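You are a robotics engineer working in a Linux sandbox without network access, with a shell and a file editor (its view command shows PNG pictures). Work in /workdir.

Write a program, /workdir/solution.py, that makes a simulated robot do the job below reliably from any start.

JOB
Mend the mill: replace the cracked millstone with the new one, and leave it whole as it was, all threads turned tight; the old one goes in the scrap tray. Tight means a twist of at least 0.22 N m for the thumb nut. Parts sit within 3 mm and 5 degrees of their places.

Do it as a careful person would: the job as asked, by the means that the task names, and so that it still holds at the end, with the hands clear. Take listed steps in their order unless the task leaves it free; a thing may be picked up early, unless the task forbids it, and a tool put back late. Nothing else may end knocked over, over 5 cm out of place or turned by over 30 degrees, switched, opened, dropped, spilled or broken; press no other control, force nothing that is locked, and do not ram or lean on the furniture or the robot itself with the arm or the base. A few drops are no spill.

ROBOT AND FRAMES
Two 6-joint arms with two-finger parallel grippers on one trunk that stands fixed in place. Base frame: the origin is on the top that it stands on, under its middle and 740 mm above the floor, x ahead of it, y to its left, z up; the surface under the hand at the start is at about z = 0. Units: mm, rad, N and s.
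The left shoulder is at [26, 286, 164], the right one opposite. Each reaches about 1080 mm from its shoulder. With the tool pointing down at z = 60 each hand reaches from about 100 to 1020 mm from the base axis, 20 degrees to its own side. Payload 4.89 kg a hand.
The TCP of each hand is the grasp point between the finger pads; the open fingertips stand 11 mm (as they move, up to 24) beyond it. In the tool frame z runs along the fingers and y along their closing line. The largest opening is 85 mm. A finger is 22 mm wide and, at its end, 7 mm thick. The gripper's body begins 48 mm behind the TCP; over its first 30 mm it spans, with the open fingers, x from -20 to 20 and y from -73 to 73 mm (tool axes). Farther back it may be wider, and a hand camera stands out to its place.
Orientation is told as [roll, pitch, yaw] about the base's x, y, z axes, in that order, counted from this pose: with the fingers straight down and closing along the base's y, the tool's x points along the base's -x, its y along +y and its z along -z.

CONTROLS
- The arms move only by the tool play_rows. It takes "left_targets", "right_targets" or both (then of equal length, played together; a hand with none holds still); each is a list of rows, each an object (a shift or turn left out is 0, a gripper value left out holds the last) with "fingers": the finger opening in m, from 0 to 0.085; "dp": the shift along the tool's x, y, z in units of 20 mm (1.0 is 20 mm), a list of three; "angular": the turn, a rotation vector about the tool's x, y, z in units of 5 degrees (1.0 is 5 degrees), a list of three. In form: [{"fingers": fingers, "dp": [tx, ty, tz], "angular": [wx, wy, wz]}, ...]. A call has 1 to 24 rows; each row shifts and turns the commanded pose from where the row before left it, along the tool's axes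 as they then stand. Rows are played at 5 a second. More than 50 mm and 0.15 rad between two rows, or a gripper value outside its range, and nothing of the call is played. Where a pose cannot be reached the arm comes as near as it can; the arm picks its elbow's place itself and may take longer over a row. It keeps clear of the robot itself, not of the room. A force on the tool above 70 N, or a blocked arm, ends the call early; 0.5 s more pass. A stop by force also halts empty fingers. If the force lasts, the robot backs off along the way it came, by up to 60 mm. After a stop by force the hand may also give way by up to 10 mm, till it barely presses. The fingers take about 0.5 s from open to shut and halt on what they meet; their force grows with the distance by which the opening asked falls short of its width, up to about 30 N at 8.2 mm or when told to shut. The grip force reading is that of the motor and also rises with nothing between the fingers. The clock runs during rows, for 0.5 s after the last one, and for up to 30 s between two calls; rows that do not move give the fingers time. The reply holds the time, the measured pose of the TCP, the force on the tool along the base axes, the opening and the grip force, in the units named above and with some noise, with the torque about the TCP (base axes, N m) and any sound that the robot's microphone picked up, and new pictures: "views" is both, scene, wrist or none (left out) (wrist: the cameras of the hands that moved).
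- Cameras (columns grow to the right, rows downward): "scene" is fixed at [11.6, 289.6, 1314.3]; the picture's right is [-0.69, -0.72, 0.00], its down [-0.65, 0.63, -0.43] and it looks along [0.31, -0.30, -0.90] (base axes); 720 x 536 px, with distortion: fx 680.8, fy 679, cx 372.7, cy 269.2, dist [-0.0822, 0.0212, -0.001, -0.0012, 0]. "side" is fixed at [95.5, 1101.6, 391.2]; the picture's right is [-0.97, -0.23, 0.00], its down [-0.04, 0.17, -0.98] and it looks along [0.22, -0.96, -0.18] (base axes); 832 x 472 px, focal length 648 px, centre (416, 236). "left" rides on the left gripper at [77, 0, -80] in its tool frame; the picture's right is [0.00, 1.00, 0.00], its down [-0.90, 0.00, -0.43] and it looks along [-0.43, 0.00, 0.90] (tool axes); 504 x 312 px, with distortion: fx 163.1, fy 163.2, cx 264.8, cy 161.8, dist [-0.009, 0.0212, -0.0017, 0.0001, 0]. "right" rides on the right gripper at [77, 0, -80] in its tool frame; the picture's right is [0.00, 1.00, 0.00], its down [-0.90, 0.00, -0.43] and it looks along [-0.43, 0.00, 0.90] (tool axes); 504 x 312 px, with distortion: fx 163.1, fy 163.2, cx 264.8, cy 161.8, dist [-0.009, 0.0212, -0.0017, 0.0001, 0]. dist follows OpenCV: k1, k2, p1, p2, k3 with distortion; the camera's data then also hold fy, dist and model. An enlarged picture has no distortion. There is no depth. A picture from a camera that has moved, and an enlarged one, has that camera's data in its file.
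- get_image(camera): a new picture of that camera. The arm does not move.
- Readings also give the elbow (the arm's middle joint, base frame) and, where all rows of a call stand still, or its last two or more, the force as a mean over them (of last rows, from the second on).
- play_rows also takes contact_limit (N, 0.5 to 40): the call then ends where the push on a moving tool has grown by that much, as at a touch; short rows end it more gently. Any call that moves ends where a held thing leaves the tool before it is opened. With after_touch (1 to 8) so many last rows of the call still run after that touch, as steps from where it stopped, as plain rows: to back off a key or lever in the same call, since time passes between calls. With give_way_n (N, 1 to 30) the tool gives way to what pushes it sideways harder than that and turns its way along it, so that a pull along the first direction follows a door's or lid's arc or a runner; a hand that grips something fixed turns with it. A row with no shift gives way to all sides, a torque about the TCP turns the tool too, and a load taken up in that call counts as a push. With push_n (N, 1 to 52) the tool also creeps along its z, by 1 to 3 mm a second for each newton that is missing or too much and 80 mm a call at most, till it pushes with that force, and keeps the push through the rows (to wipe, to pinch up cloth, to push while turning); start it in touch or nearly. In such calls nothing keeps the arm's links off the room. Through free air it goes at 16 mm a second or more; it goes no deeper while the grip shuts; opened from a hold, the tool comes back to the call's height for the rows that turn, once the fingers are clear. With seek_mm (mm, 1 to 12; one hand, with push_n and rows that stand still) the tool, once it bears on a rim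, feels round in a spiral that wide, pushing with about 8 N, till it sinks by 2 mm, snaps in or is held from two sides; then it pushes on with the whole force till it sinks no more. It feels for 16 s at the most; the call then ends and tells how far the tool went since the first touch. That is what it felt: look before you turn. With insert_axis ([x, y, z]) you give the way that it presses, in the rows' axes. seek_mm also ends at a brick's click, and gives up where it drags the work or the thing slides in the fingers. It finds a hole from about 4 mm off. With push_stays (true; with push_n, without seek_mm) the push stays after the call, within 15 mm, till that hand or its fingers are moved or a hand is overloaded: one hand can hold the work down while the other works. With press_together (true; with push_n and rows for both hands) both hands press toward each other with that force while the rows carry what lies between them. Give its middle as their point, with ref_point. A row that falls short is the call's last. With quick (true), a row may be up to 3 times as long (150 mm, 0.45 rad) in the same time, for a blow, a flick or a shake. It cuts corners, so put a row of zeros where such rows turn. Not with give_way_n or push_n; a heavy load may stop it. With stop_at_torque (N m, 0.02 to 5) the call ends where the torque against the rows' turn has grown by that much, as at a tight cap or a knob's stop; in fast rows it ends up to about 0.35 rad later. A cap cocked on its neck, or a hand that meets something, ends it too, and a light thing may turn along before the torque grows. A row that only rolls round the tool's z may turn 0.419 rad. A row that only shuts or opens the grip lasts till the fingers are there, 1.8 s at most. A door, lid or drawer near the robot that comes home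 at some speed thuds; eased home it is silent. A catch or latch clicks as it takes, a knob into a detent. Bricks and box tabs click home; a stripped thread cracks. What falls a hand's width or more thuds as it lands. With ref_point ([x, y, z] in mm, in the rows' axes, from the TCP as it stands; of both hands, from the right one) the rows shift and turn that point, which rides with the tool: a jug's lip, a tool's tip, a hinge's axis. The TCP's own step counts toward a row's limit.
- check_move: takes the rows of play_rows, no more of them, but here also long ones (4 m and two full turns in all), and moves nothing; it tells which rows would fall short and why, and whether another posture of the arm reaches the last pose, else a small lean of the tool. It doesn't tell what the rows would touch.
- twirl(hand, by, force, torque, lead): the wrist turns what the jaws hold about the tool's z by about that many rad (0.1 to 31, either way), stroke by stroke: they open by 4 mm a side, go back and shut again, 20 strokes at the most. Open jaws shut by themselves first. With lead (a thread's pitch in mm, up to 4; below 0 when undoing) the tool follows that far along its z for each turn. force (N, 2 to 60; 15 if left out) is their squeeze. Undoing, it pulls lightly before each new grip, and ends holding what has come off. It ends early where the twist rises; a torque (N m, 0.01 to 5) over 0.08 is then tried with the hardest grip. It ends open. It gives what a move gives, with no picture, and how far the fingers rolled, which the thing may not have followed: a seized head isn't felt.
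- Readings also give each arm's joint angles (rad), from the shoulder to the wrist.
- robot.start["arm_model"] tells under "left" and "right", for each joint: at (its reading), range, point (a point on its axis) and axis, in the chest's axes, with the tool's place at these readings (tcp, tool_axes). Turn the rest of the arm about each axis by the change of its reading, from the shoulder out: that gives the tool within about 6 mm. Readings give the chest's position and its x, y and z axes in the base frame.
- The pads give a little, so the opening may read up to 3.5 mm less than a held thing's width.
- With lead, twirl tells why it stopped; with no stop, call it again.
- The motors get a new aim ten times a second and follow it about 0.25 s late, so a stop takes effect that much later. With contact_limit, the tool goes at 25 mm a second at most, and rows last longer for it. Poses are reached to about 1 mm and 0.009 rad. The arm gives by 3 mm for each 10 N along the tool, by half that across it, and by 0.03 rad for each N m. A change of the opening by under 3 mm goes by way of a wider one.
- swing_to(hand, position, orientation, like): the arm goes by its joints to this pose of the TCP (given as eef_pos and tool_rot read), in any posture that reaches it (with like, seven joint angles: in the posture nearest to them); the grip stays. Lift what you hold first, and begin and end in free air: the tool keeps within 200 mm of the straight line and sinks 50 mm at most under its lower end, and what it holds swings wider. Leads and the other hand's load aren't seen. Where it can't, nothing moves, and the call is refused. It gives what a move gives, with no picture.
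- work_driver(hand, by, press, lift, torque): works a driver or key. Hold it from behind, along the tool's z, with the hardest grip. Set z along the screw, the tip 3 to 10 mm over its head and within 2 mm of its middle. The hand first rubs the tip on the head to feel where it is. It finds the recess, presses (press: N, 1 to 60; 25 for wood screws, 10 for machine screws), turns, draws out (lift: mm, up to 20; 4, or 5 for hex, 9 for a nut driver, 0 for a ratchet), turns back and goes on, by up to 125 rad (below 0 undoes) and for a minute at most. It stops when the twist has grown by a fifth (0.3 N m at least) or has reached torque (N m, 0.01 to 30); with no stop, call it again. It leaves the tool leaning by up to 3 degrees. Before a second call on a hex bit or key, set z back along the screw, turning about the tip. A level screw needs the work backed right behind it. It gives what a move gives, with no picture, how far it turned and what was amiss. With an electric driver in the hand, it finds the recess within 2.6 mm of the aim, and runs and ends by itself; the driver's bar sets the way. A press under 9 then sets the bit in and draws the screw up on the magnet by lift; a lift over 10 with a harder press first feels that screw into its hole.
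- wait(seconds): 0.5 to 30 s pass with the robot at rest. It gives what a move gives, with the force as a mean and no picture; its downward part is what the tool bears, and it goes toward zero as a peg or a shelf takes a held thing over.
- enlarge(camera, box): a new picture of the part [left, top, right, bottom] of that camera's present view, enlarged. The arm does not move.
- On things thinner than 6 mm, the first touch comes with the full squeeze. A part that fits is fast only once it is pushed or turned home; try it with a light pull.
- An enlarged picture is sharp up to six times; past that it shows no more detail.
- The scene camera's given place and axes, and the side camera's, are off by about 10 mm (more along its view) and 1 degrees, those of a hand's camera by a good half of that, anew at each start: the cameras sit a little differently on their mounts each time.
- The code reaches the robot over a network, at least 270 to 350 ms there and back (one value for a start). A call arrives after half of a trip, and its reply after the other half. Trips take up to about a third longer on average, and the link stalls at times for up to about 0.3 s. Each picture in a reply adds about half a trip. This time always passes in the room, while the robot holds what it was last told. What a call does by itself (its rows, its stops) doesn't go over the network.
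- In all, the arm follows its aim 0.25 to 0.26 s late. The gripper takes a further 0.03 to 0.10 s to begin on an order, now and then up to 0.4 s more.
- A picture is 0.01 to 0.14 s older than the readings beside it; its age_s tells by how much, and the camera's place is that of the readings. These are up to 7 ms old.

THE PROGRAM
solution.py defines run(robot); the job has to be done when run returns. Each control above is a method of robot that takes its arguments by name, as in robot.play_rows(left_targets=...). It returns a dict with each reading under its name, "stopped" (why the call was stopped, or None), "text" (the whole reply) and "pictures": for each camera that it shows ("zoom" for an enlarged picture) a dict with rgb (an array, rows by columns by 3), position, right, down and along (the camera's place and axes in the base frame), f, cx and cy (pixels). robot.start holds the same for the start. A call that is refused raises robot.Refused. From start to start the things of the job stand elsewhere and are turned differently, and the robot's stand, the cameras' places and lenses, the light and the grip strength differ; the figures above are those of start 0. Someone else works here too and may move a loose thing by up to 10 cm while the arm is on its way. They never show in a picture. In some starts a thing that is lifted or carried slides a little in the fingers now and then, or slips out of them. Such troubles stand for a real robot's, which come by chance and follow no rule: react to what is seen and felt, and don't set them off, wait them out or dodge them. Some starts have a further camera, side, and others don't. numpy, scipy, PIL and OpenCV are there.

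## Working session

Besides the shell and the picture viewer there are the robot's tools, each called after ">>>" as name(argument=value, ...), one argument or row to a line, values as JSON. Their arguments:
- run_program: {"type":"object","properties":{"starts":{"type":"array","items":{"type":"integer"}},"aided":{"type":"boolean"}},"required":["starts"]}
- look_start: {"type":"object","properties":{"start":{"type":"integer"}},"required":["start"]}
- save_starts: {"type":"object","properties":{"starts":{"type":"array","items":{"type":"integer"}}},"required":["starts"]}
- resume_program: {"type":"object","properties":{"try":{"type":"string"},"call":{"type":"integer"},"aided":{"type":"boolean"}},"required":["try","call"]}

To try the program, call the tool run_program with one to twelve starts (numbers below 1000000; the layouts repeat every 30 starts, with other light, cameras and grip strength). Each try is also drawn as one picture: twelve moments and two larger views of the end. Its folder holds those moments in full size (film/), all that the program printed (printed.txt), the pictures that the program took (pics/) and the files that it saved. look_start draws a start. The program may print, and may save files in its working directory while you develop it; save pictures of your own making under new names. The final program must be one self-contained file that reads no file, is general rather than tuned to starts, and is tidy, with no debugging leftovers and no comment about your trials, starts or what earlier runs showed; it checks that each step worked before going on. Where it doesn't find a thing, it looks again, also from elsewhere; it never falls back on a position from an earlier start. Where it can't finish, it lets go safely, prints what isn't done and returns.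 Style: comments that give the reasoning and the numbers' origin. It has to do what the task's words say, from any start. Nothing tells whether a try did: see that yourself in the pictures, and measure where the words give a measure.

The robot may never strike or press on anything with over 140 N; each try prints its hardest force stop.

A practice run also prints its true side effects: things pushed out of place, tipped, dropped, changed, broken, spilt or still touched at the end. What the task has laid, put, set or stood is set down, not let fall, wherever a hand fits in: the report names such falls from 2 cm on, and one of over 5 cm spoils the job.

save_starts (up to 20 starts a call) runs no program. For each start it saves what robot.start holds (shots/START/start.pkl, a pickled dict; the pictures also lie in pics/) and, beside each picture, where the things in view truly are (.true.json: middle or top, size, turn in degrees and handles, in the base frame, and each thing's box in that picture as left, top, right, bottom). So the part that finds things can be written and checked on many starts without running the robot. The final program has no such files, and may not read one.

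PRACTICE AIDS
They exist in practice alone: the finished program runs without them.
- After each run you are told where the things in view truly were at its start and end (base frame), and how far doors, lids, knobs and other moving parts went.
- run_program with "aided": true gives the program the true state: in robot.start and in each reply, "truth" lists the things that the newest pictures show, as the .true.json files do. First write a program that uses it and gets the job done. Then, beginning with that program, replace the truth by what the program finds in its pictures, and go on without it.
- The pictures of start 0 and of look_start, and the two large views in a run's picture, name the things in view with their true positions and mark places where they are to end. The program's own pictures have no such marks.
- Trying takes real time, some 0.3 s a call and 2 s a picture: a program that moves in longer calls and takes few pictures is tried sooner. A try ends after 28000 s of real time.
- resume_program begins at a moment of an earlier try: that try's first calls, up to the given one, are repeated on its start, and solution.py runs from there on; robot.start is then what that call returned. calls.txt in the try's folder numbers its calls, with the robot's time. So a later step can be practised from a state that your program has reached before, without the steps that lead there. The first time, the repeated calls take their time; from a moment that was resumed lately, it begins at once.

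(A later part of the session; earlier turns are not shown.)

```bash
cd /workdir && cat p2.py
```

```text
# ---------------------------------------------------------------- moving

PLAY = 15                # by how much the open fingers are wider than a part
WRIST = slice(-4, None)  # the balls of the hand's bulk that lie behind its force sensor


class Setback(Exception):
    """A step went wrong in a way that another try may mend."""


class Slip(Setback):
    def __init__(self, part):
        super().__init__(f"the {part.name} slipped out of the fingers")
        self.part = part


class Stuck(Exception):
    """The job cannot go on."""


class Hand:
    """One arm. Its rows count from the commanded pose, which is therefore kept here as `aim`."""

    def __init__(self, robot, side):
        self.robot, self.side = robot, side
        self.reply = robot.start
        self.aim = self.pose
        self.base = np.array(robot.start["arm_model"][side]["point"][0][:2])
        self.held = None  # the part between the fingers
        self.width = 0.0  # and its width there

    def read(self, name):
        return np.array(self.reply[f"{self.side}_{name}"])

    @property
    def pose(self):
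        result = pose(self.read("eef_pos"))
        result[:3, :3] = Rotation.from_euler("xyz", self.read("tool_rot")).as_matrix()
        return result @ FINGERS_DOWN

    @property
    def gap(self):
        return float(self.read("finger_gap"))

    @property
    def wrist(self):
        return self.read("joint angles")[6]

    def yaw_for(self, position, wrist=0.0):
        """The hand's yaw at this position with the wrist at that angle.

        The arm's plane passes 134 mm beside the TCP, so it trails the bearing from the base.
        """
        dx, dy = position[:2] - self.base
        return np.arctan2(dy, dx) - np.arcsin(min(1, 134 / np.hypot(dx, dy))) - wrist

    def bulk(self, tool, gap):
        """The hand as balls (middle, radius), from the fingertips to the forearm's end.

        By the arm's model the last link ends 242 mm behind the TCP. From there the wrist goes
        100 mm on at right angles within the arm's plane, then 127 mm out to the right.
        """
        finger = np.array([[-7, gap / 2 + 4, TIP - 4, 4], [7, gap / 2 + 4, TIP - 4, 4],
                           [0, gap / 2 + 8, 0, 12], [0, 0.3 * gap + 25, -35, 20]])
        body = [[0, 0, -90, 45], [77, 0, -90, 35], [0, 0, -170, 50], [0, 0, -242, 60]]
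        balls = columns_at(tool, np.vstack([finger, finger * (1, -1, 1, 1), body]))
        left = pose(yaw=self.yaw_for(balls[-1]))[:3, 1]
        bend = balls[-1, :3] + 100 * unit(np.cross(left, tool[:3, 2]))
        return np.vstack([balls, np.r_[bend, 60], np.r_[bend - 127 * left, 60]])

    def path(self, start, goal, step, turn):
        """Poses on the straight way to the goal, turning so that the wrist keeps off its stops."""
        yaws = [self.yaw_for(end[:3, 3]) + wrap(yaw_of(end @ FINGERS_DOWN) - self.yaw_for(end[:3, 3]))
                for end in (start, goal)]
        spin, shift = yaws[1] - yaws[0], goal[:3, 3] - start[:3, 3]
        lean = Rotation.from_matrix((pose(yaw=-spin) @ goal)[:3, :3] @ start[:3, :3].T).as_rotvec()
        count = int(max(np.linalg.norm(shift) / step, (abs(spin) + np.linalg.norm(lean)) / turn)) + 1
        poses = []
        for k in np.arange(1, count + 1) / count:
            frame = pose(yaw=k * spin) @ motion(np.r_[0, 0, 0, k * lean]) @ start
            frame[:3, 3] = start[:3, 3] + k * shift
            poses.append(frame)
        return poses

    def rows(self, poses):
        """In the robot's units of 20 mm and 5 degrees."""
        steps = [np.linalg.inv(a) @ b for a, b in zip([self.aim] + poses, poses)]
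        return [{"dp": (step[:3, 3] / 20).tolist(),
                 "angular": (Rotation.from_matrix(step[:3, :3]).as_rotvec(degrees=True) / 5).tolist()}
                for step in steps]

    def reaches(self, *goals):
        poses = []
        for goal in goals:
            poses += self.path(poses[-1] if poses else self.aim, goal, 150, 0.7)
        reply = self.robot.check_move(**{f"{self.side}_targets": self.rows(poses)[:24]})
        return "fall short" not in reply["text"]

    def follow(self, poses, fingers=None, **limit):
        """Play the poses. True if the limit on force or twist ended the move early."""
        for first in range(0, len(poses), 24):
            batch = poses[first:first + 24]
            rows, start = self.rows(batch), self.aim
            if fingers is not None:
                rows[0]["fingers"] = fingers / 1000
            self.reply = self.robot.play_rows(**{f"{self.side}_targets": rows}, **limit)
            stopped, short = self.reply["stopped"], "out of reach" in self.reply["text"]
            if not stopped and not short:
                self.aim = batch[-1]
            elif "row's line" in (stopped or ""):
                self.aim = self.nearest_on([start] + batch)
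            else:
                self.aim = self.pose
            # The pads give by up to 3.5 mm; a gap well below that is an empty hand.
            if self.held and (self.gap < self.width - 8 or "left the tool" in (stopped or "")):
                lost, self.held = self.held, None
                raise Slip(lost)
            if stopped and not limit:
                raise Setback(f"the arm was stopped ({stopped})")
            if stopped:
                return True
            if short:
                raise Setback("the arm cannot reach that far")
        return False

    def nearest_on(self, poses):
        """The pose on this way that the hand has come to; a turn counts by the fingers' travel."""
        fine = [a @ motion(k * six_of(np.linalg.inv(a) @ b))
                for a, b in zip(poses, poses[1:]) for k in np.linspace(0, 1, 40)]
        back = np.linalg.inv(self.pose)
        return min(fine, key=lambda frame: np.linalg.norm(six_of(back @ frame) * (1, 1, 1, 50, 50, 50)))

    def move(self, goal, step=40, fingers=None):
        """A row may hold 50 mm and 0.15 rad."""
        self.follow(self.path(self.aim, goal, step, 0.14), fingers)

    def rise_to(self, height):
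        self.move(raised(self.aim, max(0, height - self.aim[2, 3])), step=25)

    def withdraw(self):
        """Draw the fingers back along their length, as far as the arm can."""
        with suppress(Setback):
            self.move(self.aim @ pose(-25 * UP), step=10)

    def feel(self, by, step=5, limit=5, along=UP):
        """Go up or down by so much, ready to stop at a touch. True if something was met.

        The stop comes 0.25 s late and the arm gives 3 N for each mm, so short rows touch gently.
        """
        return self.follow(self.path(self.aim, shifted(self.aim, by * along), step, 0.14), contact_limit=limit)

    def roll(self, angle, rise=0.0, rate=0.41, **limit):
        """Turn about the fingers' own axis, anticlockwise from above; such a row may hold 0.419 rad."""
        count = int(abs(angle) / rate) + 1
        poses = [self.aim @ pose(-k * rise * UP, -k * angle) for k in np.arange(1, count + 1) / count]
        return self.follow(poses, **limit)

    def settle(self, goal, within=0.8):
        """Go there exactly: the arm stops up to 3 mm short, but its reading is good to 0.1 mm."""
        self.move(goal, step=20)
        for _ in range(3):
            miss = six_of(np.linalg.inv(self.pose) @ goal)
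            if np.linalg.norm(miss * (1, 1, 0.3, 50, 50, 20)) < within:
                break
            self.move(self.aim @ motion(0.8 * miss))

    def rest(self):
        """Stand still; returns the mean force on the tool."""
        self.follow([self.aim] * 3)
        return self.read("mean force")

    def open(self, width):
        """Open the fingers round something of this width."""
        self.held = None
        self.follow([self.aim], fingers=width + PLAY)

    def grip(self, part, width):
        """Meet the part softly, at a third of the full squeeze, and only then shut."""
        self.follow([self.aim], fingers=width - 3)
        self.follow([self.aim], fingers=0)
        gap = self.gap
        if not -4.5 < gap - width < 3:
            self.open(width)
            raise Setback(f"the fingers shut to {gap:.0f} mm, which is not the {part.name}")
        self.held, self.width = part, width
```

```bash
cd /workdir && sed -n 1,380p p3.py
```

```text
# ---------------------------------------------------------------- the job

# Heights of the undersides in the whole mill, measured over the table.
SEAT = {OLD_STONE: 46, NEW_STONE: 46, CRANK: 84, NUT: 96}
SAG = motion([0, 0, 2.5, 0, 0.14, 0])  # without the nut the crank hangs by 8 degrees
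SPINDLE_TIP = 112
THREAD_TOP = 104           # where the loose nut rests on the thread
LEAD = 1.25 / (2 * np.pi)  # the thread's rise per rad: 8 mm in six turns and a half
# The bare mill as columns: the wooden base with its corners, the pan, the bedstone, the spindle.
MILL = np.array([[x, y, 20, 32] for x in (-58, 58) for y in (-58, 58)]
                + [[0, 0, 20, 90], [0, 0, 42, 81], [0, 0, 46, 53], [0, 0, SPINDLE_TIP, 6]])
LEAFLET_FOOT = 120         # it stands like a roof at least so far behind the spindle, before a wall
LEAFLET_SLOPE = 265 / 96
MAST_ROOM = 110            # nearer to the robot's mast than this, the hand cannot work
TRAY_FLOOR = 4
WRIST_END = 2.8     # the joint's stop is at 3.05 rad
STROKE = 2 * WRIST_END
TIGHT = 0.28        # the 0.22 N m asked for, plus twice the reading's noise
FIRM = 0.38         # the twist aimed at; the pads slip near 0.55 N m

LOW = 68       # a carried part's underside clears the tallest loose thing, the crank, by 10 mm
TRAVEL = 195   # TCP height at which the empty hand clears even a stone that leans on the spindle
HOVER = 105    # TCP height over a part's underside for a close look
MOST_LEAN = {1: 0.65, -1: 0.95}  # of the hand at the table, with its camera on the low or the high side
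# Poses for a wide look, high over the leaflets. The first two show the whole table.
LOOKOUTS = [hand_at((230, -150, 400), 0), hand_at((230, 100, 400), 0), hand_at((200, 0, 380), QUARTER),
            hand_at((380, -300, 400), -0.8), hand_at((380, 200, 400), 0.8)]
TABLE = (np.arange(0, 560, 5.0), np.arange(-600, 440, 5.0))


def table_grey(views):
    """The commonest colour in front of the robot is the table's."""
    cells = grid(np.arange(60, 400, 5.0), np.arange(-300, 300, 5.0))
    rgb = np.vstack([view.colours(cells[view.sees(cells)]) * view.eye.grey for view in views]) + 1
    hue = rgb / rgb.sum(1, keepdims=True)
    alike = np.ones(len(rgb), bool)
    for _ in range(3):
        distance = np.linalg.norm(hue - np.median(hue[alike], 0), axis=1)
        alike = distance < np.median(distance)
    return np.median(rgb[alike], 0)


def lean_of(tool):
    return tilt_of(tool @ FINGERS_DOWN)


def heading_of(tool):
    return yaw_of(tool @ FINGERS_DOWN)


class Job:
    def __init__(self, robot):
        self.robot = robot
        self.hand = Hand(robot, "right")
        self.eye = Eye(robot.start["pictures"]["right"], self.hand.pose)
        self.seen = {}       # the last known pose of each part
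        self.unsure = set()  # parts that may have fallen or been knocked, and lie anyhow
        self.survey = []     # the latest wide views
        self.blocked = []    # places on the table where setting down has gone wrong
        self.mill = None     # on the spindle's axis at table height, x along the crank
        self.grip = None     # the held part's pose in the tool frame
        self.askew = False   # whether that is a makeshift grip on a part that lay askew
        self.missed = []     # tool poses at which a grip has failed since the last good one
        self.nut_bias = 0.0  # by how much the camera reads the nut too high

    def seat(self, part):
        return raised(self.mill, SEAT[part])

    def on_spindle(self, frame):
        return apart(frame, self.mill) < 6

    def before_leaflet(self, points):
        """The leaflet has pictures of all the parts, so what seems to lie on it does not count."""
        return points[..., 0] < self.mill[0, 3] + LEAFLET_FOOT + 20

    # ------------------------------------------------------------ keeping clear

    def skyline(self, points, radius, without=None):
        """The height of the tallest known thing within this distance of each point."""
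        if self.mill is None:
            return np.zeros(points.shape[:-1])
        columns = [columns_at(self.mill, MILL)]
        for part, frame in self.seen.items():
            if part not in (without, self.hand.held):
                columns.append(columns_at(frame, part.columns))
                columns[-1][:, 2] += part.columns[:, 3] * np.sin(tilt_of(frame))
        columns = np.vstack(columns)
        gaps = np.linalg.norm(points[..., None, :2] - columns[:, :2], axis=-1) - columns[:, 3]
        tops = np.where(gaps < np.expand_dims(radius, -1), columns[:, 2], 0).max(-1)
        behind = points[..., 0] + radius - self.mill[0, 3] - LEAFLET_FOOT
        return np.maximum(tops, behind * LEAFLET_SLOPE)

    def room(self, tool, gap=85, margin=15, without=None, which=slice(None)):
        """How far the hand is above all known things within the margin round it."""
        balls = self.hand.bulk(tool, gap)[which]
        return (balls[:, 2] - balls[:, 3] - self.skyline(balls[:, :3], balls[:, 3] + margin, without)).min()

    def awkwardness(self, tool, width, part):
        """Room for the fingers counts most, then an upright hand, then a camera that stands
        toward the robot and so away from the leaflet."""
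        crowding = sum(max(0, -self.room(tool, gap, margin, part)) for gap, margin in ((width, 0), (width + PLAY, 3)))
        return 0.05 * crowding + lean_of(tool) + 0.02 * abs(heading_of(tool))

    def way_to(self, goal):
        """Up, across and down. A load stays as low as it safely can, in case it slips."""
        hand, start = self.hand, self.hand.aim
        if apart(start, goal) < 30 and np.linalg.norm(six_of(np.linalg.inv(start) @ goal)[3:]) < 0.3:
            return hand.path(start, goal, 30, 0.14)
        across = [start] + hand.path(start, goal, 22 if hand.held else 45, 0.14)
        needs = []
        for tool in across:
            if hand.held:
                load = place(tool @ self.grip, np.vstack([hand.held.hull[:, :3], np.zeros(3)]))
                lack = np.maximum(LOW, self.skyline(load, 18) + 10) - load[:, 2]
                needs.append(tool[2, 3] + max(lack.max(), 10 - self.room(tool, hand.width)))
            else:
                needs.append(max(TRAVEL, tool[2, 3] + 20 - self.room(tool, margin=25)))
        for k, tool in enumerate(across):  # climb to each need at a slope of 2
            need = max(need - 2 * apart(tool, other) for need, other in zip(needs, across))
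            across[k] = raised(tool, max(0, need - tool[2, 3]))
        way = []
        for a, b in zip([start] + across, across + [goal]):
            if np.abs(a - b).max() > 1e-3:
                way += hand.path(a, b, 45 if apart(a, b) > 1 or not hand.held else 25, 0.145)
        return way

    def can_go(self, goal, *beyond):
        """Whether the goal and the poses beyond it are in reach, with the wrist clear of all things."""
        clear = all(self.room(tool, margin=0, which=WRIST) > 0 for tool in (goal, *beyond))
        return clear and self.hand.reaches(*self.way_to(goal)[3::4], goal, *beyond)

    def go_to(self, goal, *beyond):
        """Go to the goal if that can be done; tells whether it can."""
        possible = self.can_go(goal, *beyond)
        if possible:
            self.hand.follow(self.way_to(goal), None if self.hand.held else 85)
        return possible

    # ------------------------------------------------------------ looking

    def view(self, points):
        hand = self.hand
        box = self.eye.box(hand.pose, points) or [0, 0, *map(int, self.eye.size)]
        picture = self.robot.enlarge(camera="right", box=box)["pictures"]["zoom"]
        load = columns_at(self.grip, hand.held.columns) if hand.held else ()
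        return View(picture, self.eye, hand.pose, hand.gap, load)

    def look_at(self, frame, radius, height):
        return self.view(np.vstack([frame[:3, 3] + circle(radius, z)[:, :3] for z in (0, height)]))

    def look_out(self, lookouts):
        cells = grid(*(axis[::8] for axis in TABLE))
        self.survey = [self.view(cells) for lookout in lookouts if self.go_to(lookout)]

    def spots(self, views, part, places):
        """Likely poses of the part. Lying anyhow, it may show only as a patch of its colour."""
        patterns = [part]
        if self.mill is not None:
            places = places[self.before_leaflet(places)]
        if part in self.unsure:
            patterns.append(replace(part, face=rings(part.top, 4), ground=rings(part.top, 1.4 * part.radius)))
            on_mill = places[self.skyline(places, 0, part) > 40]
            places = np.vstack([places + z * UP for z in (0, 12, 24)]
                               + [on_mill + z * UP for z in range(32, SPINDLE_TIP + 1, 8)])
        ranks = zip(*(spots_like(views, pattern, places, 3) for pattern in patterns if views))
        return [pose(spot) for rank in ranks for likeness, spot in rank if likeness > 0.25]

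    def sightings(self, part, z=0, fresh=False):
        """Likely poses of the part on the whole table: by the latest wide views, then by new ones."""
        if not fresh:
            yield from self.spots(self.survey, part, grid(*TABLE, z))
        for lookouts in (LOOKOUTS[:2], LOOKOUTS[2:]):
            self.look_out(lookouts)
            yield from self.spots(self.survey, part, grid(*TABLE, z))

    def guesses(self, part):
        """Where to look for the part: where it was, then round about that, then anywhere."""
        last = self.seen[part]
        if part not in self.unsure:
            yield last
        # Someone may have moved it by 100 mm, and what falls may roll. Two views tell its height.
        views, x, around = [], np.clip(last[0, 3], 220, self.mill[0, 3] + 30), pose((*last[:2, 3], 0))
        for y in last[1, 3] + np.array([-70, 70]):
            if any(self.go_to(hand_at((x, y, 280), yaw)) for yaw in (0, 0.8, -0.8)):
                views.append(self.look_at(around, 230 + part.radius / 2, 100))
        yield from self.spots(views, part, near(around, 220, 6))
        yield from self.sightings(part, fresh=True)

    def hover(self, frame, height, yaws):
        """Bring the hand over this pose, at the first of these yaws that is in reach."""
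        for yaw in yaws:
            tool = hand_at((*frame[:2, 3], height), yaw)
            if self.go_to(raised(tool, max(0, 8 - self.room(tool)))):
                return True
        return False

    def examine(self, part, guess):
        """The exact pose of a part that lies flat near the guess, or None. It counts once two
        looks agree on it, since someone may be moving it."""
        height = max(guess[2, 3] + HOVER, LOW + self.grip[2, 3] if self.hand.held else 0)
        for _ in range(5):
            yaws = sorted(wrap(yaw_of(guess) + part.turns), key=abs) + [0, 0.8, -0.8]
            if not self.hover(guess, height, yaws):
                return None
            view = self.look_at(guess, 65 if part is CRANK else part.radius + 18, part.top)
            frame, likeness, found = pinpoint(view, part, guess, 24)
            if likeness < 0.35:
                return None
            if apart(frame, guess) < 4:
                return frame if found > 0.6 else None
            guess = frame
        return None

    def examine_fallen(self, part, guess):
        """The pose of a part that lies anyhow near the guess, or None, from three sides."""
        for _ in range(2):
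            views = [self.look_at(guess, 1.3 * part.radius + 25, 2 * part.top) for yaw in (-QUARTER, 0, QUARTER)
                     if self.hover(guess, max(TRAVEL, guess[2, 3] + HOVER + 30), (yaw, yaw + 0.7, yaw - 0.7))]
            if len(views) < 2:
                return None
            frame, found = lying(views, part, guess[:3, 3] + part.top * UP)
            middle = place(frame, part.middle)
            shape = np.mean([shape_score(view, part, frame[None], 1.5) for view in views])
            if shape < 0.4 or not self.before_leaflet(middle):
                return None
            if shape + found > 1.25:  # 1.35 and more at the part's true pose, 1.1 at most at others
                floor = min((0, TRAY_FLOOR, SEAT[part]), key=lambda z: abs(z - frame[2, 3]))
                flat = tilt_of(frame) < 0.08 and abs(frame[2, 3] - floor) < 3
                return pose((*frame[:2, 3], floor), yaw_of(frame)) if flat else frame
            guess = pose(middle - part.top * UP)  # perhaps the views missed a piece of it
        return None

    def locate(self, part):
        for guess in self.guesses(part):
            frame = (self.examine_fallen if part in self.unsure else self.examine)(part, guess)
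            if frame is not None:
                self.seen[part] = frame
                return frame
        if part is not TRAY:
            self.unsure.add(part)
        raise Setback(f"the {part.name} is nowhere to be seen")

    def check_grip(self):
        """See how the held part sits between the fingers; it may have slid."""
        part = self.hand.held
        view = self.look_at(self.hand.pose @ self.grip, min(part.radius, 46) + 16, part.top)
        view.load = ()
        grip, found = in_hand(view, part, self.grip)
        if found > 0.55:
            self.grip = grip

    def nut_height(self, expected):
        """The height of the nut on the spindle, seen slantwise from between the open fingers."""
        guess = raised(self.mill, expected)
        view = self.look_at(guess, 26, NUT.top)
        frame = best_of(view, NUT.outline, [raised(guess, z) for z in np.arange(-9, 9, 0.4)], 0.5)
        frame, found = fit([view], NUT.outline, frame, (0.02, 0.02, 3, 0.001, 0.001, 0.001), (1.0, 0.7))
        if found < 0.4:
            self.unsure.add(NUT)
            raise Setback("the thumb nut is not square on the spindle")
        self.seen[NUT] = raised(self.mill, frame[2, 3] - self.nut_bias)
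        return self.seen[NUT][2, 3]

    def crank_turn(self, views, axis):
        """The yaw of the crank under the seated nut."""
        crank = best_turn(views[0], CRANK, pose((*axis, SEAT[CRANK])), 1.0)
        uncovered = HUB[np.abs(HUB[:, :2]).max(1) > NUT.radius]
        return yaw_of(fit(views, uncovered, crank, (0.3, 0.3, 0.3, 0.001, 0.001, 0.1))[0])

    # ------------------------------------------------------------ carrying

    def grips_for(self, part, frame):
        """Ways to take the part, best first, as (the tool's pose on it, width, makeshift or not).

        A part that leans far is taken by a round piece with the hand pitched, so that the hand
        leans one way as it takes the part and the other way as it stands it up. Costs are in rad.
        """
        ways = [(0.1 * (turn > 0 and part is CRANK), grip_on(part.hold, turn), part.hold[2], False)
                for turn in ((0, np.pi) if part is CRANK else part.turns)]
        downhill, tilt = np.arctan2(-frame[2, 1], -frame[2, 0]), tilt_of(frame)
        pitches = np.arange(0.05, np.clip(tilt + 0.2, 0.7, 2), 0.3)
        for turn, pitch, side in product(np.arange(-8, 8) * np.pi / 8, pitches, (1, -1)):
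            grip = grip_on(part.round_hold, downhill + turn + QUARTER * (1 - side), side * pitch)
            may_topple = pitch - MOST_LEAN[side] > 0.65  # the crank tips over at 0.85 rad
            cost = 0.35 + 0.6 * pitch + 0.5 * abs(turn) * np.sin(tilt) + may_topple
            ways.append((cost, grip, part.round_hold[2], True))
        if part is CRANK:
            ways += [(2, grip, width, True) for grip, width in ARM_GRIPS]

        def total(way):
            tool = frame @ way[1]
            misses = sum(np.linalg.norm(tool[:3, 3] - miss[:3, 3]) < 20 and abs(tool[:3, 1] @ miss[:3, 1]) > 0.9
                         for miss in self.missed)
            return way[0] + self.awkwardness(tool, way[2], part) + 0.8 * misses

        ways = sorted((way for way in ways if lean_of(frame @ way[1]) < 1.05), key=total)
        return [way[1:] for way in ways]

    def close_in(self, part, grasp, width, within=4):
        """From above, bring the open fingers before the part and slide them in beside it."""
        hand, ready = self.hand, grasp @ pose(-22 * UP)
        self.unsure.add(part)
        hand.open(width)
        if not hand.feel(ready[2, 3] - hand.aim[2, 3]):
            hand.settle(ready)
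            if hand.feel(22, along=grasp[:3, 2]):
                hand.move(hand.aim @ pose(-2 * UP))  # the fingertips advance as they shut
        if np.linalg.norm(hand.pose[:3, 3] - grasp[:3, 3]) > within:
            raise Setback(f"the fingers met something over the {part.name}")

    def take(self, part, grip, width, askew=False):
        self.hand.grip(part, width)
        self.grip, self.askew, self.missed = np.linalg.inv(grip), askew, []
        self.unsure.add(part)

    def pick(self, part, frame):
        for grip, width, askew in self.grips_for(part, frame):
            grasp = frame @ grip
            ready = grasp @ pose(-22 * UP)
            above = raised(ready, max(frame[2, 3] + HOVER - ready[2, 3], 8 - self.room(ready), 15))
            if self.go_to(above, ready, grasp):
                self.missed.append(grasp)
                self.close_in(part, grasp, width, 9 if askew else 5)
                self.take(part, grip, width, askew)
                return self.lift()
        self.unsure.add(part)
        raise Setback(f"the {part.name} lies where the fingers cannot take it")

    def lift(self):
        """Off the spindle warily, since a part that leans may bind on it."""
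        hand, part, load = self.hand, self.hand.held, self.hand.pose @ self.grip
        rise = SPINDLE_TIP + 8 - load[2, 3] + min(part.radius, 52) * np.sin(tilt_of(load))
        if apart(load, self.mill) < 60 and rise > 0 and hand.feel(rise, limit=part.weight + 12):
            raise Setback(f"the {part.name} binds on the spindle")

    def fetch(self, part):
        """Get the part into the hand by its proper grip."""
        if not self.hand.held:
            self.pick(part, self.locate(part))
        if self.askew:
            self.set_aside()
            self.fetch(part)

    def tool_for(self, frame):
        return frame @ np.linalg.inv(self.grip)

    def height_over(self, frame):
        return (self.hand.pose @ self.grip)[2, 3] - frame[2, 3]

    def tools_for(self, frame):
        """The tool poses that put the held part at this pose or one like it, best first."""
        part, on_part = self.hand.held, np.linalg.inv(self.grip)
        if any(np.allclose(on_part, grip) for grip, _ in ARM_GRIPS):
            on_part = hand_at((40, 0, 40), 0)  # by its arm, the crank is only moved into the open
        # Where the hand would lean too far, the part is left to tip the rest of the way by itself.
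        side = 1 if self.grip[0, 2] < 0 else -1
        excess = max(0, lean_of(on_part) - MOST_LEAN[side])
        on_part = on_part @ motion([0, 0, TIP, 0, side * excess, 0]) @ pose(-TIP * UP)
        tools = [frame @ pose(yaw=turn) @ on_part for turn in part.turns]
        return sorted(tools, key=lambda tool: self.awkwardness(tool, self.hand.width, part))

    def bring(self, frame, height):
        """Carry the held part to so high over this pose, or one like it; returns where it is."""
        for tool in self.tools_for(frame):
            if self.go_to(raised(tool, height), tool):
                return raised(tool, height) @ self.grip
        raise Setback(f"the place for the {self.hand.held.name} is out of reach")

    def let_go(self, frame):
        self.seen[self.hand.held] = frame
        self.unsure.discard(self.hand.held)
        self.hand.open(self.hand.width)

    def set_down(self, frame):
        """Lower the held part until the surface at this pose bears it, then let go."""
        hand, part = self.hand, self.hand.held
        above = self.bring(frame, LOW)
        if self.askew:
```

```bash
cd /workdir && sed -n 381,720p p3.py; cat dev.py chaos.py sm.py vw.py ed.py
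```

```text
            return self.put_down_here()
        self.check_grip()
        hand.move(self.tool_for(above))
        if not hand.feel(12 - LOW):
            hand.settle(self.tool_for(raised(above, 9 - LOW)), within=1.5)
            hand.feel(-22, step=1.5, limit=part.weight / 2 + 3)
        if self.height_over(frame) > 8:
            raise Setback(f"something is in the way of the {part.name}")
        self.let_go(raised(above, -LOW))

    def put_down_here(self):
        """Lower the held part onto whatever is under it, pressing enough to swing it flat."""
        hand, part = self.hand, self.hand.held
        hand.feel(-(hand.pose @ self.grip)[2, 3] - 8, step=3, limit=part.weight + 6)
        self.let_go(hand.pose @ self.grip)
        self.unsure.add(part)
        hand.withdraw()

    def clearance(self, part):
        """A map of the table: the distance from each cell to the nearest thing but this part."""
        cells = grid(*TABLE)
        taken = np.ones(len(cells), bool)
        for view in self.survey:
            # The table is grey and not dark. What any view shows as table is table.
            rgb = view.colours(cells)
            taken &= ~(view.sees(cells) & (np.ptp(rgb, axis=1) < 0.25 * rgb.mean(1)) & (rgb.mean(1) > 0.45))
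        # The mill's pan and the new stone pass for grey, and the hand needs room beside tall things.
        taken |= (self.skyline(cells, 10, part) > 0) | (self.skyline(cells, 40, part) > 100)
        taken |= cells[:, 0] > self.mill[0, 3] + 90
        for spot, radius in [(np.zeros(3), MAST_ROOM)] + [(spot[:3, 3], 30) for spot in self.blocked]:
            taken |= np.linalg.norm(cells - spot, axis=1) < radius
        free = np.pad(~taken.reshape(len(TABLE[0]), -1), 2).astype(np.uint8)
        free = cv2.morphologyEx(free, cv2.MORPH_CLOSE, np.ones((3, 3)))  # the cracks between the planks
        return 5 * cv2.distanceTransform(free, cv2.DIST_L2, 5)[2:-2, 2:-2]

    def free_spot(self):
        """A clear patch of table near the mill for the held part."""
        part = self.hand.held
        cells, clearance = grid(*TABLE), self.clearance(part)
        needs = np.vstack([part.columns + (0, 0, 0, 10), (0, 0, 0, 45)])  # 45: half the open hand's width
        options = []
        for turn in (0, QUARTER, 2 * QUARTER, -QUARTER) if part is CRANK else (0,):
            yaw = yaw_of(self.mill) + turn
            spare = np.min([map_coordinates(clearance, (cells - cells[0] + middle)[:, :2].T / 5, order=1) - need
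                            for *middle, need in columns_at(pose(yaw=yaw), needs)], axis=0)
            # A short way, some room to spare, little turning, and not at the foot of the robot's mast.
            cost = np.linalg.norm(cells - self.mill[:3, 3], axis=1) - 8 * np.minimum(spare, 15)
            cost += 25 * abs(turn) + np.maximum(0, 170 - cells[:, 0])
            cost[spare < -5] = np.inf
            for _ in range(6):
                best = cost.argmin()
                options.append((cost[best], pose(cells[best], yaw)))
                cost[np.linalg.norm(cells - cells[best], axis=1) < 50] = np.inf
        for cost, frame in sorted(options, key=lambda option: option[0]):
            tool = self.tools_for(frame)[0]
            roomy = cost < np.inf and self.room(tool, self.hand.width + PLAY, 5) > -6
            if roomy and self.can_go(raised(tool, LOW), tool):
                return frame
        raise Stuck(f"there is no room on the table for the {part.name}")

    def set_aside(self):
        spot = self.free_spot()
        self.blocked.append(spot)
        self.set_down(spot)
        self.blocked.pop()

    def slide_on(self, seat):
        """Lower the held part over the spindle until it rests at this pose, and let go."""
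        hand, part = self.hand, self.hand.held
        drop = SPINDLE_TIP + 10 - seat[2, 3]
        above = self.bring(seat, drop)
        # The chamfers catch about 2 mm, so further tries go round the first at that distance.
        for offset in ((0, 0), (0, 0), (1.8, 0), (-1.8, 0), (0, 1.8), (0, -1.8)):
            self.check_grip()
            hand.settle(self.tool_for(above @ pose((*offset, 0))), within=0.5)
            for _ in range(4):
                if not hand.feel(-min(self.height_over(seat) + 10, 28), step=2):
                    hand.feel(-(self.height_over(seat) + 10), step=3, limit=6)
                if self.height_over(seat) < 3:
                    return self.let_go(raised(above, -drop))
                # It bears on an edge: press, and give way to the side at the arm's 6.7 N a mm.
                hand.move(raised(hand.aim, -2))
                hand.move(shifted(hand.aim, hand.rest() * (1, 1, 0) / 6.7))
            hand.move(raised(hand.aim, -self.height_over(above)), step=8)
        self.askew = True  # the grip may not be what it seems, so the next try takes a fresh one
        raise Setback(f"the {part.name} does not go onto the spindle")

    # ------------------------------------------------------------ the thread

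    def reach_for_nut(self, height, wrist):
        """Put the open fingers round the nut on the spindle, with the wrist wound to this angle."""
        hand, width = self.hand, NUT.hold[2]
        grasp = pose((*self.mill[:2, 3], height), hand.yaw_for(self.mill[:3, 3], wrist)) @ grip_on(NUT.hold)
        if apart(hand.aim, grasp) < 5 and abs(hand.aim[2, 3] - grasp[2, 3]) < 12:
            hand.open(width)
            hand.roll(hand.wrist - wrist, grasp[2, 3] - hand.aim[2, 3])
            if apart(hand.pose, grasp) > 1.2 or lean_of(hand.aim) > 0.01:
                hand.settle(grasp)
        elif self.go_to(raised(grasp, TRAVEL - grasp[2, 3])):
            self.close_in(NUT, grasp, width)
        else:
            raise Stuck("the thumb nut is out of reach")

    def take_nut(self):
        self.take(NUT, grip_on(NUT.hold), NUT.hold[2])

    def unscrew(self):
        """Undo the nut stroke by stroke, rising with the thread, until a light pull lifts it."""
        hand, height = self.hand, min(self.seen[NUT][2, 3], THREAD_TOP)
        for _ in range(14):  # the thread takes seven strokes
            self.reach_for_nut(height, WRIST_END)
            if height == SEAT[NUT]:
                self.nut_bias += self.nut_height(height) - height
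            self.take_nut()
            rise = min(LEAD * STROKE, THREAD_TOP + 0.5 - height)
            hand.roll(STROKE, rise)
            height += rise
            self.seen[NUT] = raised(self.mill, height)
            if height > THREAD_TOP - 1:
                if hand.read("torque")[2] < -0.15:  # caught in the thread's mouth; turning in frees it
                    hand.roll(-3.5)
                    hand.roll(3.5)
                aim, before = hand.aim, hand.pose
                hand.feel(8, step=1.5, limit=6)
                if hand.pose[2, 3] - before[2, 3] > 3.5:
                    return self.lift()
                hand.move(aim)
        raise Setback("the thumb nut does not come off")

    def run_down(self):
        """Screw the nut down until it bears. The camera tells how many turns are left."""
        hand, height = self.hand, self.seen[NUT][2, 3]
        for _ in range(14):
            self.reach_for_nut(height, -WRIST_END)
            height = self.nut_height(height)
            self.take_nut()
            if height > THREAD_TOP - 1:  # some 3 N on it help the thread to start
                hand.move(raised(hand.aim, -1))
            # A stop comes late, so the last 1.5 rad (0.3 mm, the camera's error) go slowly.
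            quick = np.clip((height - SEAT[NUT]) / LEAD - 1.5, 0, STROKE)
            borne = quick > 0 and hand.roll(-quick, -quick * LEAD, stop_at_torque=0.2)
            if not borne and quick < STROKE:
                borne = hand.roll(quick - STROKE, (quick - STROKE) * LEAD, rate=0.14, stop_at_torque=0.2)
            if borne and height - STROKE * LEAD < SEAT[NUT] + 0.6:
                return
            height = max(SEAT[NUT], height - STROKE * LEAD)
        raise Setback("the thumb nut does not run down its thread")

    def tighten(self):
        """Turn on in small steps and read the twist at rest. It grows by up to 2 N m a rad, so a
        step overshoots by 0.1 N m at most. Returns the last reading."""
        hand, twists = self.hand, []
        for _ in range(60):
            hand.rest()
            twists.append(hand.read("torque")[2])
            # A twist that is tight but grows no more means that the pads slip.
            if twists[-1] > FIRM or (len(twists) >= 6 and min(twists[-6:]) > TIGHT):
                self.let_go(self.seat(NUT))
                return twists[-1]
            if hand.wrist > WRIST_END:
                self.reach_for_nut(SEAT[NUT], 0)
                self.take_nut()
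            hand.roll(-0.05)
        raise Setback(f"the thumb nut takes only {twists[-1]:.2f} N m")

    # ------------------------------------------------------------ the steps

    def find_mill(self):
        """Park the left arm, find the nut on the mill and learn from it how the camera sits."""
        if not self.survey:
            self.park_left_arm()
        self.hand.rise_to(400)
        self.look_out(LOOKOUTS[:2])
        self.eye.grey = table_grey(self.survey)
        if not any(self.calibrate(guess) for guess in self.sightings(NUT, SEAT[NUT])):
            raise Setback("the mill is nowhere to be seen")
        for part in (TRAY, NEW_STONE):
            guess = next(self.sightings(part), None)
            if guess is None:
                raise Setback(f"the {part.name} is nowhere to be seen")
            view = min(self.survey, key=lambda view: apart(view.tool, guess))
            self.seen[part] = pinpoint(view, part, guess, 15)[0]

    def park_left_arm(self):
        """Up over the leaflets and round its own base, until it points away from the work."""
        left = Hand(self.robot, "left")
        left.rise_to(430)
        for bearing in np.linspace(0.2, 2.2, 5):
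            direction = np.array([np.cos(bearing), np.sin(bearing)])
            left.move(hand_at((*(left.base + 360 * direction), 430), bearing + 0.3), step=48)

    def calibrate(self, guess):
        """Look at the seated nut from all round. It stands still, so whatever it seems to move by
        is the camera's mounting error. False if there is no nut at the guess."""
        hand, views, pixels = self.hand, [], []
        # Four turns of the hand show the sideways errors; other heights and offsets the rest.
        for ahead, side, z, yaw in ((0, 0, 280, 0), (0, 60, 230, 0), (0, 0, 190, -QUARTER),
                                    (60, 0, 230, QUARTER), (0, 0, 190, QUARTER), (0, 0, 190, 2.6)):
            goal = pose((*guess[:2, 3], z), yaw) @ hand_at((ahead, side, 0), 0)
            if not hand.reaches(goal):
                continue
            hand.move(goal)
            view = self.look_at(guess, 45, NUT.top)
            frame, likeness, found = pinpoint(view, NUT, guess, 28, (5, 5, 5, 0.02, 0.02, 0.01))
            if likeness > 0.5 and found > 0.6:
                guess = guess if views else pose((*frame[:2, 3], guess[2, 3]))
                views.append(view)
                pixels.append(view.project(place(frame, NUT.top * UP)))
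            elif not views:
                return False
        if len(views) < 4:
            return False

        def residuals(unknown):
            top = np.r_[unknown[6:], SEAT[NUT] + NUT.top]
            misses = [(view.project(top, view.camera @ motion(unknown[:6])) - pixel) * view.grain(pose(top))
                      for view, pixel in zip(views, pixels)]
            # A view is good to 0.15 mm; the mount is stated to be off by some 6 mm and 0.01 rad.
            return np.r_[np.concatenate(misses) / 0.15, unknown[:3] / 6, unknown[3:6] / 0.01]

        answer = least_squares(residuals, np.r_[np.zeros(6), guess[:2, 3]], x_scale="jac")
        if np.std(answer.fun[:-6]) > 3:
            return False
        self.eye.mount = self.eye.mount @ motion(answer.x[:6])
        self.mill = pose((*answer.x[6:], 0), self.crank_turn(views, answer.x[6:]))
        self.seen.update({part: self.seat(part) for part in (NUT, CRANK, OLD_STONE)})
        return True

    def take_off_nut(self):
        if not self.hand.held:
            frame = self.locate(NUT) if NUT in self.unsure else self.seen[NUT]
            if self.on_spindle(frame) and frame[2, 3] < THREAD_TOP + 2:
                self.unscrew()
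            else:
                self.pick(NUT, frame)
        self.set_aside()

    def take_off_crank(self):
        if not self.hand.held:
            self.pick(CRANK, self.locate(CRANK) if CRANK in self.unsure else self.seat(CRANK) @ SAG)
        self.set_aside()

    def scrap_old_stone(self):
        self.fetch(OLD_STONE)
        self.set_down(raised(self.locate(TRAY), TRAY_FLOOR))
        if apart(self.locate(OLD_STONE), self.locate(TRAY)) > 25:  # the tray's floor is 150 wide
            raise Setback("the cracked millstone is not in the tray")

    def fit_new_stone(self):
        self.fetch(NEW_STONE)
        self.slide_on(self.seat(NEW_STONE))
        frame = self.locate(NEW_STONE)
        if apart(frame, self.mill) > 3 or abs(wrap(yaw_of(frame) - yaw_of(self.mill), QUARTER)) > 0.09:
            raise Setback("the new millstone is not square on the spindle")

    def fit_crank(self):
        self.fetch(CRANK)
        self.slide_on(self.seat(CRANK))

    def fit_nut(self):
        if not self.hand.held:
            frame = self.locate(NUT)
            if not (self.on_spindle(frame) and tilt_of(frame) < 0.1 and frame[2, 3] < THREAD_TOP + 2):
                self.pick(NUT, frame)
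        if self.hand.held:
            self.fetch(NUT)
            self.slide_on(raised(self.mill, THREAD_TOP))
        self.run_down()
        twist = self.tighten()
        if abs(self.nut_height(SEAT[NUT]) - SEAT[NUT]) > 1.2:
            raise Setback("the thumb nut is not down on the crank")
        print(f"The thumb nut is tight at {twist:.2f} N m.")

    def inspect(self):
        self.hand.rise_to(TRAVEL)
        turn = self.crank_turn([self.look_at(self.seat(CRANK), 70, CRANK.top)], self.mill[:2, 3])
        off = abs(np.degrees(wrap(turn - yaw_of(self.mill))))
        if off > 5:
            raise Stuck(f"the crank stands {off:.0f} degrees from where it was")

    # ------------------------------------------------------------ when things go wrong

    def recover(self, setback):
        """Get clear for the next try. What is caught on the spindle or its thread stays there."""
        hand = self.hand
        if isinstance(setback, Slip):
            self.seen[setback.part] = pose((*hand.pose[:2, 3], 0))
        if hand.held:
            load = hand.pose @ self.grip
            if apart(load, self.mill) < 60 and load[2, 3] < SPINDLE_TIP:
                self.put_down_here()
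        if not hand.held:
            hand.withdraw()
            hand.rise_to(TRAVEL)

    def leave(self):
        """Set down what is still held, on a free spot if need be, and raise the hand."""
        hand = self.hand
        for put_away in (self.set_aside, self.put_down_here):
            with suppress(Setback, Stuck, self.robot.Refused):
                if hand.held:
                    put_away()
        with suppress(Setback, self.robot.Refused):
            hand.rise_to(300)

    def persist(self, name, step):
        setback = None
        for _ in range(8):
            try:
                if setback:
                    self.recover(setback)
                return step()
            except Setback as new:
                setback = new
                print(f"Could not {name}: {setback}.")
        with suppress(Setback):
            self.recover(setback)
        raise Stuck("eight tries failed")


def run(robot):
    job = Job(robot)
    steps = [("find the mill", job.find_mill),
             ("take off the thumb nut", job.take_off_nut),
             ("take off the crank", job.take_off_crank),
             ("put the cracked millstone in the scrap tray", job.scrap_old_stone),
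             ("fit the new millstone", job.fit_new_stone),
             ("fit the crank", job.fit_crank),
             ("screw the thumb nut tight", job.fit_nut),
             ("check the mill", job.inspect)]
    try:
        while steps:
            job.persist(*steps[0])
            steps.pop(0)
        print("The mill is mended.")
    except (Stuck, robot.Refused) as reason:
        print(f"Stopped: {reason}. Not done: {', '.join(name for name, _ in steps)}.")
    job.leave()


# ======== development shim
import pickle, functools, traceback, builtins
np.set_printoptions(precision=2, suppress=True, linewidth=220)
LOG = open("log.txt", "w"); DEPTH = [0]; CTX = {}; NV = [0]
def log(*a): builtins.print("  " * DEPTH[0], *a, file=LOG, flush=True)
def print(*a):
    log("PRINT", *a)
    if isinstance(a[0], str) and a[0][0].isupper(): builtins.print(*a)
def fmt(x):
    if isinstance(x, np.ndarray) and x.shape == (4, 4):
        if x[2, 2] > -0.2: return "<%.1f %.1f %.1f|y%.0f t%.0f>" % (*x[:3, 3], np.degrees(yaw_of(x)), np.degrees(tilt_of(x)))
        R = x[:3, :3] if x[2, 2] > 0 else (x @ FINGERS_DOWN)[:3, :3]
        return "<%.1f %.1f %.1f|%.1f %.1f %.1f>" % (*x[:3, 3], *Rotation.from_matrix(R).as_euler("xyz", degrees=True))
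    if isinstance(x, Part): return x.name.split()[0 if "stone" in x.name else -1]
    if isinstance(x, View): return "v%d" % x.n
    if isinstance(x, (tuple, list)): return "(" + " ".join(map(fmt, x[:3])) + ")"
    if isinstance(x, (float, np.floating)): return "%.2f" % x
    if isinstance(x, (Job, Hand)): return ""
    if isinstance(x, np.ndarray) and x.size > 6: return "."
    return str(x)
def state():
    h = CTX["job"].hand
    return "t%.0f %s F%s g%.1f" % (h.reply["clock"], fmt(h.pose), h.read("ft_force").round(0), h.gap)
def traced(f, nest=False, st=False):
    @functools.wraps(f)
    def g(*a, **k):
        head = f.__name__ + " " + " ".join(fmt(x) for x in a if fmt(x)) + " " + " ".join("%s=%s" % (n, fmt(v)) for n, v in k.items())
        if nest: log(head, "[" + state() + "]"); DEPTH[0] += 1
        try: r = f(*a, **k)
        except Exception as e:
            log("!!", f.__name__, repr(e), state()); raise
        finally:
            if nest: DEPTH[0] -= 1
        if not nest: log(head, "->", fmt(r), state() if st else "")
        return r
    return g
for n in "find_mill take_off_nut take_off_crank scrap_old_stone fit_new_stone fit_crank fit_nut locate pick set_down slide_on recover look_out tighten inspect put_down_here close_in".split():
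    if hasattr(Job, n): setattr(Job, n, traced(getattr(Job, n), nest=True))
for n in "free_spot nut_height calibrate crank_turn".split(): setattr(Job, n, traced(getattr(Job, n)))
for n in "feel grip rest".split(): setattr(Hand, n, traced(getattr(Hand, n), st=True))
for n in "pinpoint in_hand".split(): globals()[n] = traced(globals()[n])
_lying = lying
def lying(views, part, spot):
    f, found = _lying(views, part, spot)
    log("lying", fmt(views), fmt(part), spot, "->", fmt((f, found, float(np.mean([shape_score(v, part, f[None], 1.5) for v in views])))))
    return f, found
_reaches = Hand.reaches
def reaches(self, *g):
    r = _reaches(self, *g)
    if not r: log("unreachable", fmt(g[-1]))
    return r
Hand.reaches = reaches
_view = Job.view
def view(self, points):
    class Spy:
        def __init__(s, r): s.r = r
        def enlarge(s, **k): s.rep = s.r.enlarge(**k); return s.rep
    real = self.robot; self.robot = spy = Spy(real)
    try: v = _view(self, points)
    finally: self.robot = real
    v.n = NV[0]; NV[0] += 1
    T = [t for t in spy.rep.get("truth", []) if "centre" in t and t["name"] in ("thumb nut", "mill crank", "new millstone", "cracked millstone", "scrap tray")]
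    pickle.dump(dict(pic=spy.rep["pictures"]["zoom"], tool=v.tool, gap=v.gap, load=np.array(v.load), mount=self.eye.mount, grey=self.eye.grey, truth=T, mill=self.mill), open("v%03d.pkl" % v.n, "wb"))
    for t in T:
        key = (t["centre"], t["yaw"], t["tilt"])
        if CTX.get(t["name"]) != key: CTX[t["name"]] = key; log("~truth v%d" % v.n, t["name"], t["centre"], t["yaw"], t["tilt"], t["foot_top_z"])
    return v
Job.view = view
_init = Job.__init__
def init(self, robot): _init(self, robot); CTX["job"] = self
Job.__init__ = init
_run = run
def run(robot):
    try: _run(robot)
    except Exception:
        log(traceback.format_exc()); builtins.print(traceback.format_exc()[-600:])
    log("END", state(), fmt(CTX["job"].mill))
_follow = Hand.follow
def follow(self, *a, **k):
    try: return _follow(self, *a, **k)
    finally:
        for l in self.reply["text"].split("\n"):
            if not l.startswith(("left_", "right_", "right joints", "left joints", "clock", "chest", "stopped in row", "stops so far", "truth")) and l.strip(): log("TEXT", l[:160])
Hand.follow = follow
_roll = Hand.roll
def roll(self, angle, *a, **k):
    r = _roll(self, angle, *a, **k)
    if r or abs(angle) < 1: log("roll %.2f" % angle, r, "q %.2f" % self.wrist, "Tz", self.read("torque")[2])
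    return r
Hand.roll = roll

# ======== dev only: deliberate drops to exercise the recovery
CH = dict(left=CHAOS["n"], rng=None)
_go = Job.go_to
def go_to(self, goal, *beyond):
    h = self.hand
    if CH["rng"] is None: CH["rng"] = np.random.default_rng(int(abs(self.robot.start["right_eef_pos"][0] * 10)) + int(self.robot.start["pictures"]["right"]["rgb"].sum()) + CHAOS["seed"])
    if h.held and CH["left"] and not self.askew and h.held in CHAOS["parts"]():
        way = self.way_to(goal)
        ks = [k for k, t in enumerate(way[:-1]) if CHAOS["d"][0] < apart(t @ self.grip, self.mill) < CHAOS["d"][1] and (t @ self.grip)[2, 3] > 60]
        if ks and CH["rng"].random() < CHAOS["p"] and h.reaches(*way[3::4], goal, *beyond):
            k = int(CH["rng"].choice(ks)); CH["left"] -= 1
            part = h.held
            if k > 20: h.follow(way[:k - 20]); way = way[k - 20:]; k = 20
            way = way[:k + 3]
            rows = h.rows(way); rows[k]["fingers"] = 0.07
            log("DROP", fmt(part), fmt(way[k] @ self.grip), "d=%.0f" % apart(way[k] @ self.grip, self.mill))
            h.reply = self.robot.play_rows(right_targets=rows); h.aim = way[-1] if not h.reply["stopped"] else h.pose; h.held = None
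            raise Slip(part)
    return _go(self, goal, *beyond)
Job.go_to = go_to
"""short summary of a dev log: drops, searches, picks, setbacks"""
import sys,re,glob
for d in sys.argv[1:]:
    print('==',d); lasttruth={}; show=False
    for l in open(d+'/log.txt'):
        s=l.strip()
        if s.startswith('~truth'):
            m=re.match(r'~truth v\d+ (.*?) (\[.*)',s); lasttruth[m[1]]=m[2]
        elif s.startswith('lying'):
            m=re.match(r'lying (\(.*?\)) (\w+) .*-> (.*)',s)
            t=[v for k,v in lasttruth.items() if m[2] in k]
            print('  lying',m[1],m[2],m[3],'| true',t[0] if t else '')
        elif s.startswith(('DROP','PRINT','Traceback','TEXT')) and 'slipped out' not in s: print(' ',s[:150])
        elif 'slipped out' in s and s.startswith('PRINT'): print('  slip:',s[16:60])
        elif s.startswith('close_in'):
            m=re.match(r'close_in (\w+) (<.*?\|(\S+) (\S+) \S+>) (\d+)',s)
            if m and abs(float(m[3]))+abs(float(m[4]))>12: print('  grasp',m[1],m[2],m[5])
import sys,re,glob,pickle,numpy as np,cv2,mont
exec(open('p1.py').read())
PARTS={p.name:p for p in (NUT,CRANK,OLD_STONE,NEW_STONE,TRAY)}
np.set_printoptions(precision=2,suppress=True,linewidth=200)
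def lv(d,n):
    x=pickle.load(open(f'{d}/v{n:03d}.pkl','rb'));e=Eye.__new__(Eye);e.mount=x['mount'];e.grey=x['grey']
    v=View(x['pic'],e,x['tool'],x['gap'],x['load'] if isinstance(x['load'],np.ndarray) else ());v.x=x;return v
def draw(v,outline=None,T=None,label=''):
    im=v.x['pic']['rgb'][...,::-1].copy()
    if T is not None:
        P=place(T,outline[:,:3])
        for q,s in zip(v.project(P),v.sees(P)): cv2.circle(im,tuple(int(round(a)) for a in q*4),5,(255,0,255) if s else (255,255,0),-1,cv2.LINE_AA,2)
    cv2.putText(im,label,(4,22),0,.8,(0,255,255),2);return im
if __name__=='__main__':
    ims=[]
    for a in sys.argv[1:]:
        if not a[0].isdigit(): d=a;continue
        ims.append(draw(lv(d,int(a)),label=a))
    mont.mont(ims,min(4,len(ims)),'v/a.png')
def sub(path, old, new):
    s=open(path).read()
    assert s.count(old)==1, (path, old[:70], s.count(old))
    open(path,'w').write(s.replace(old,new))
```

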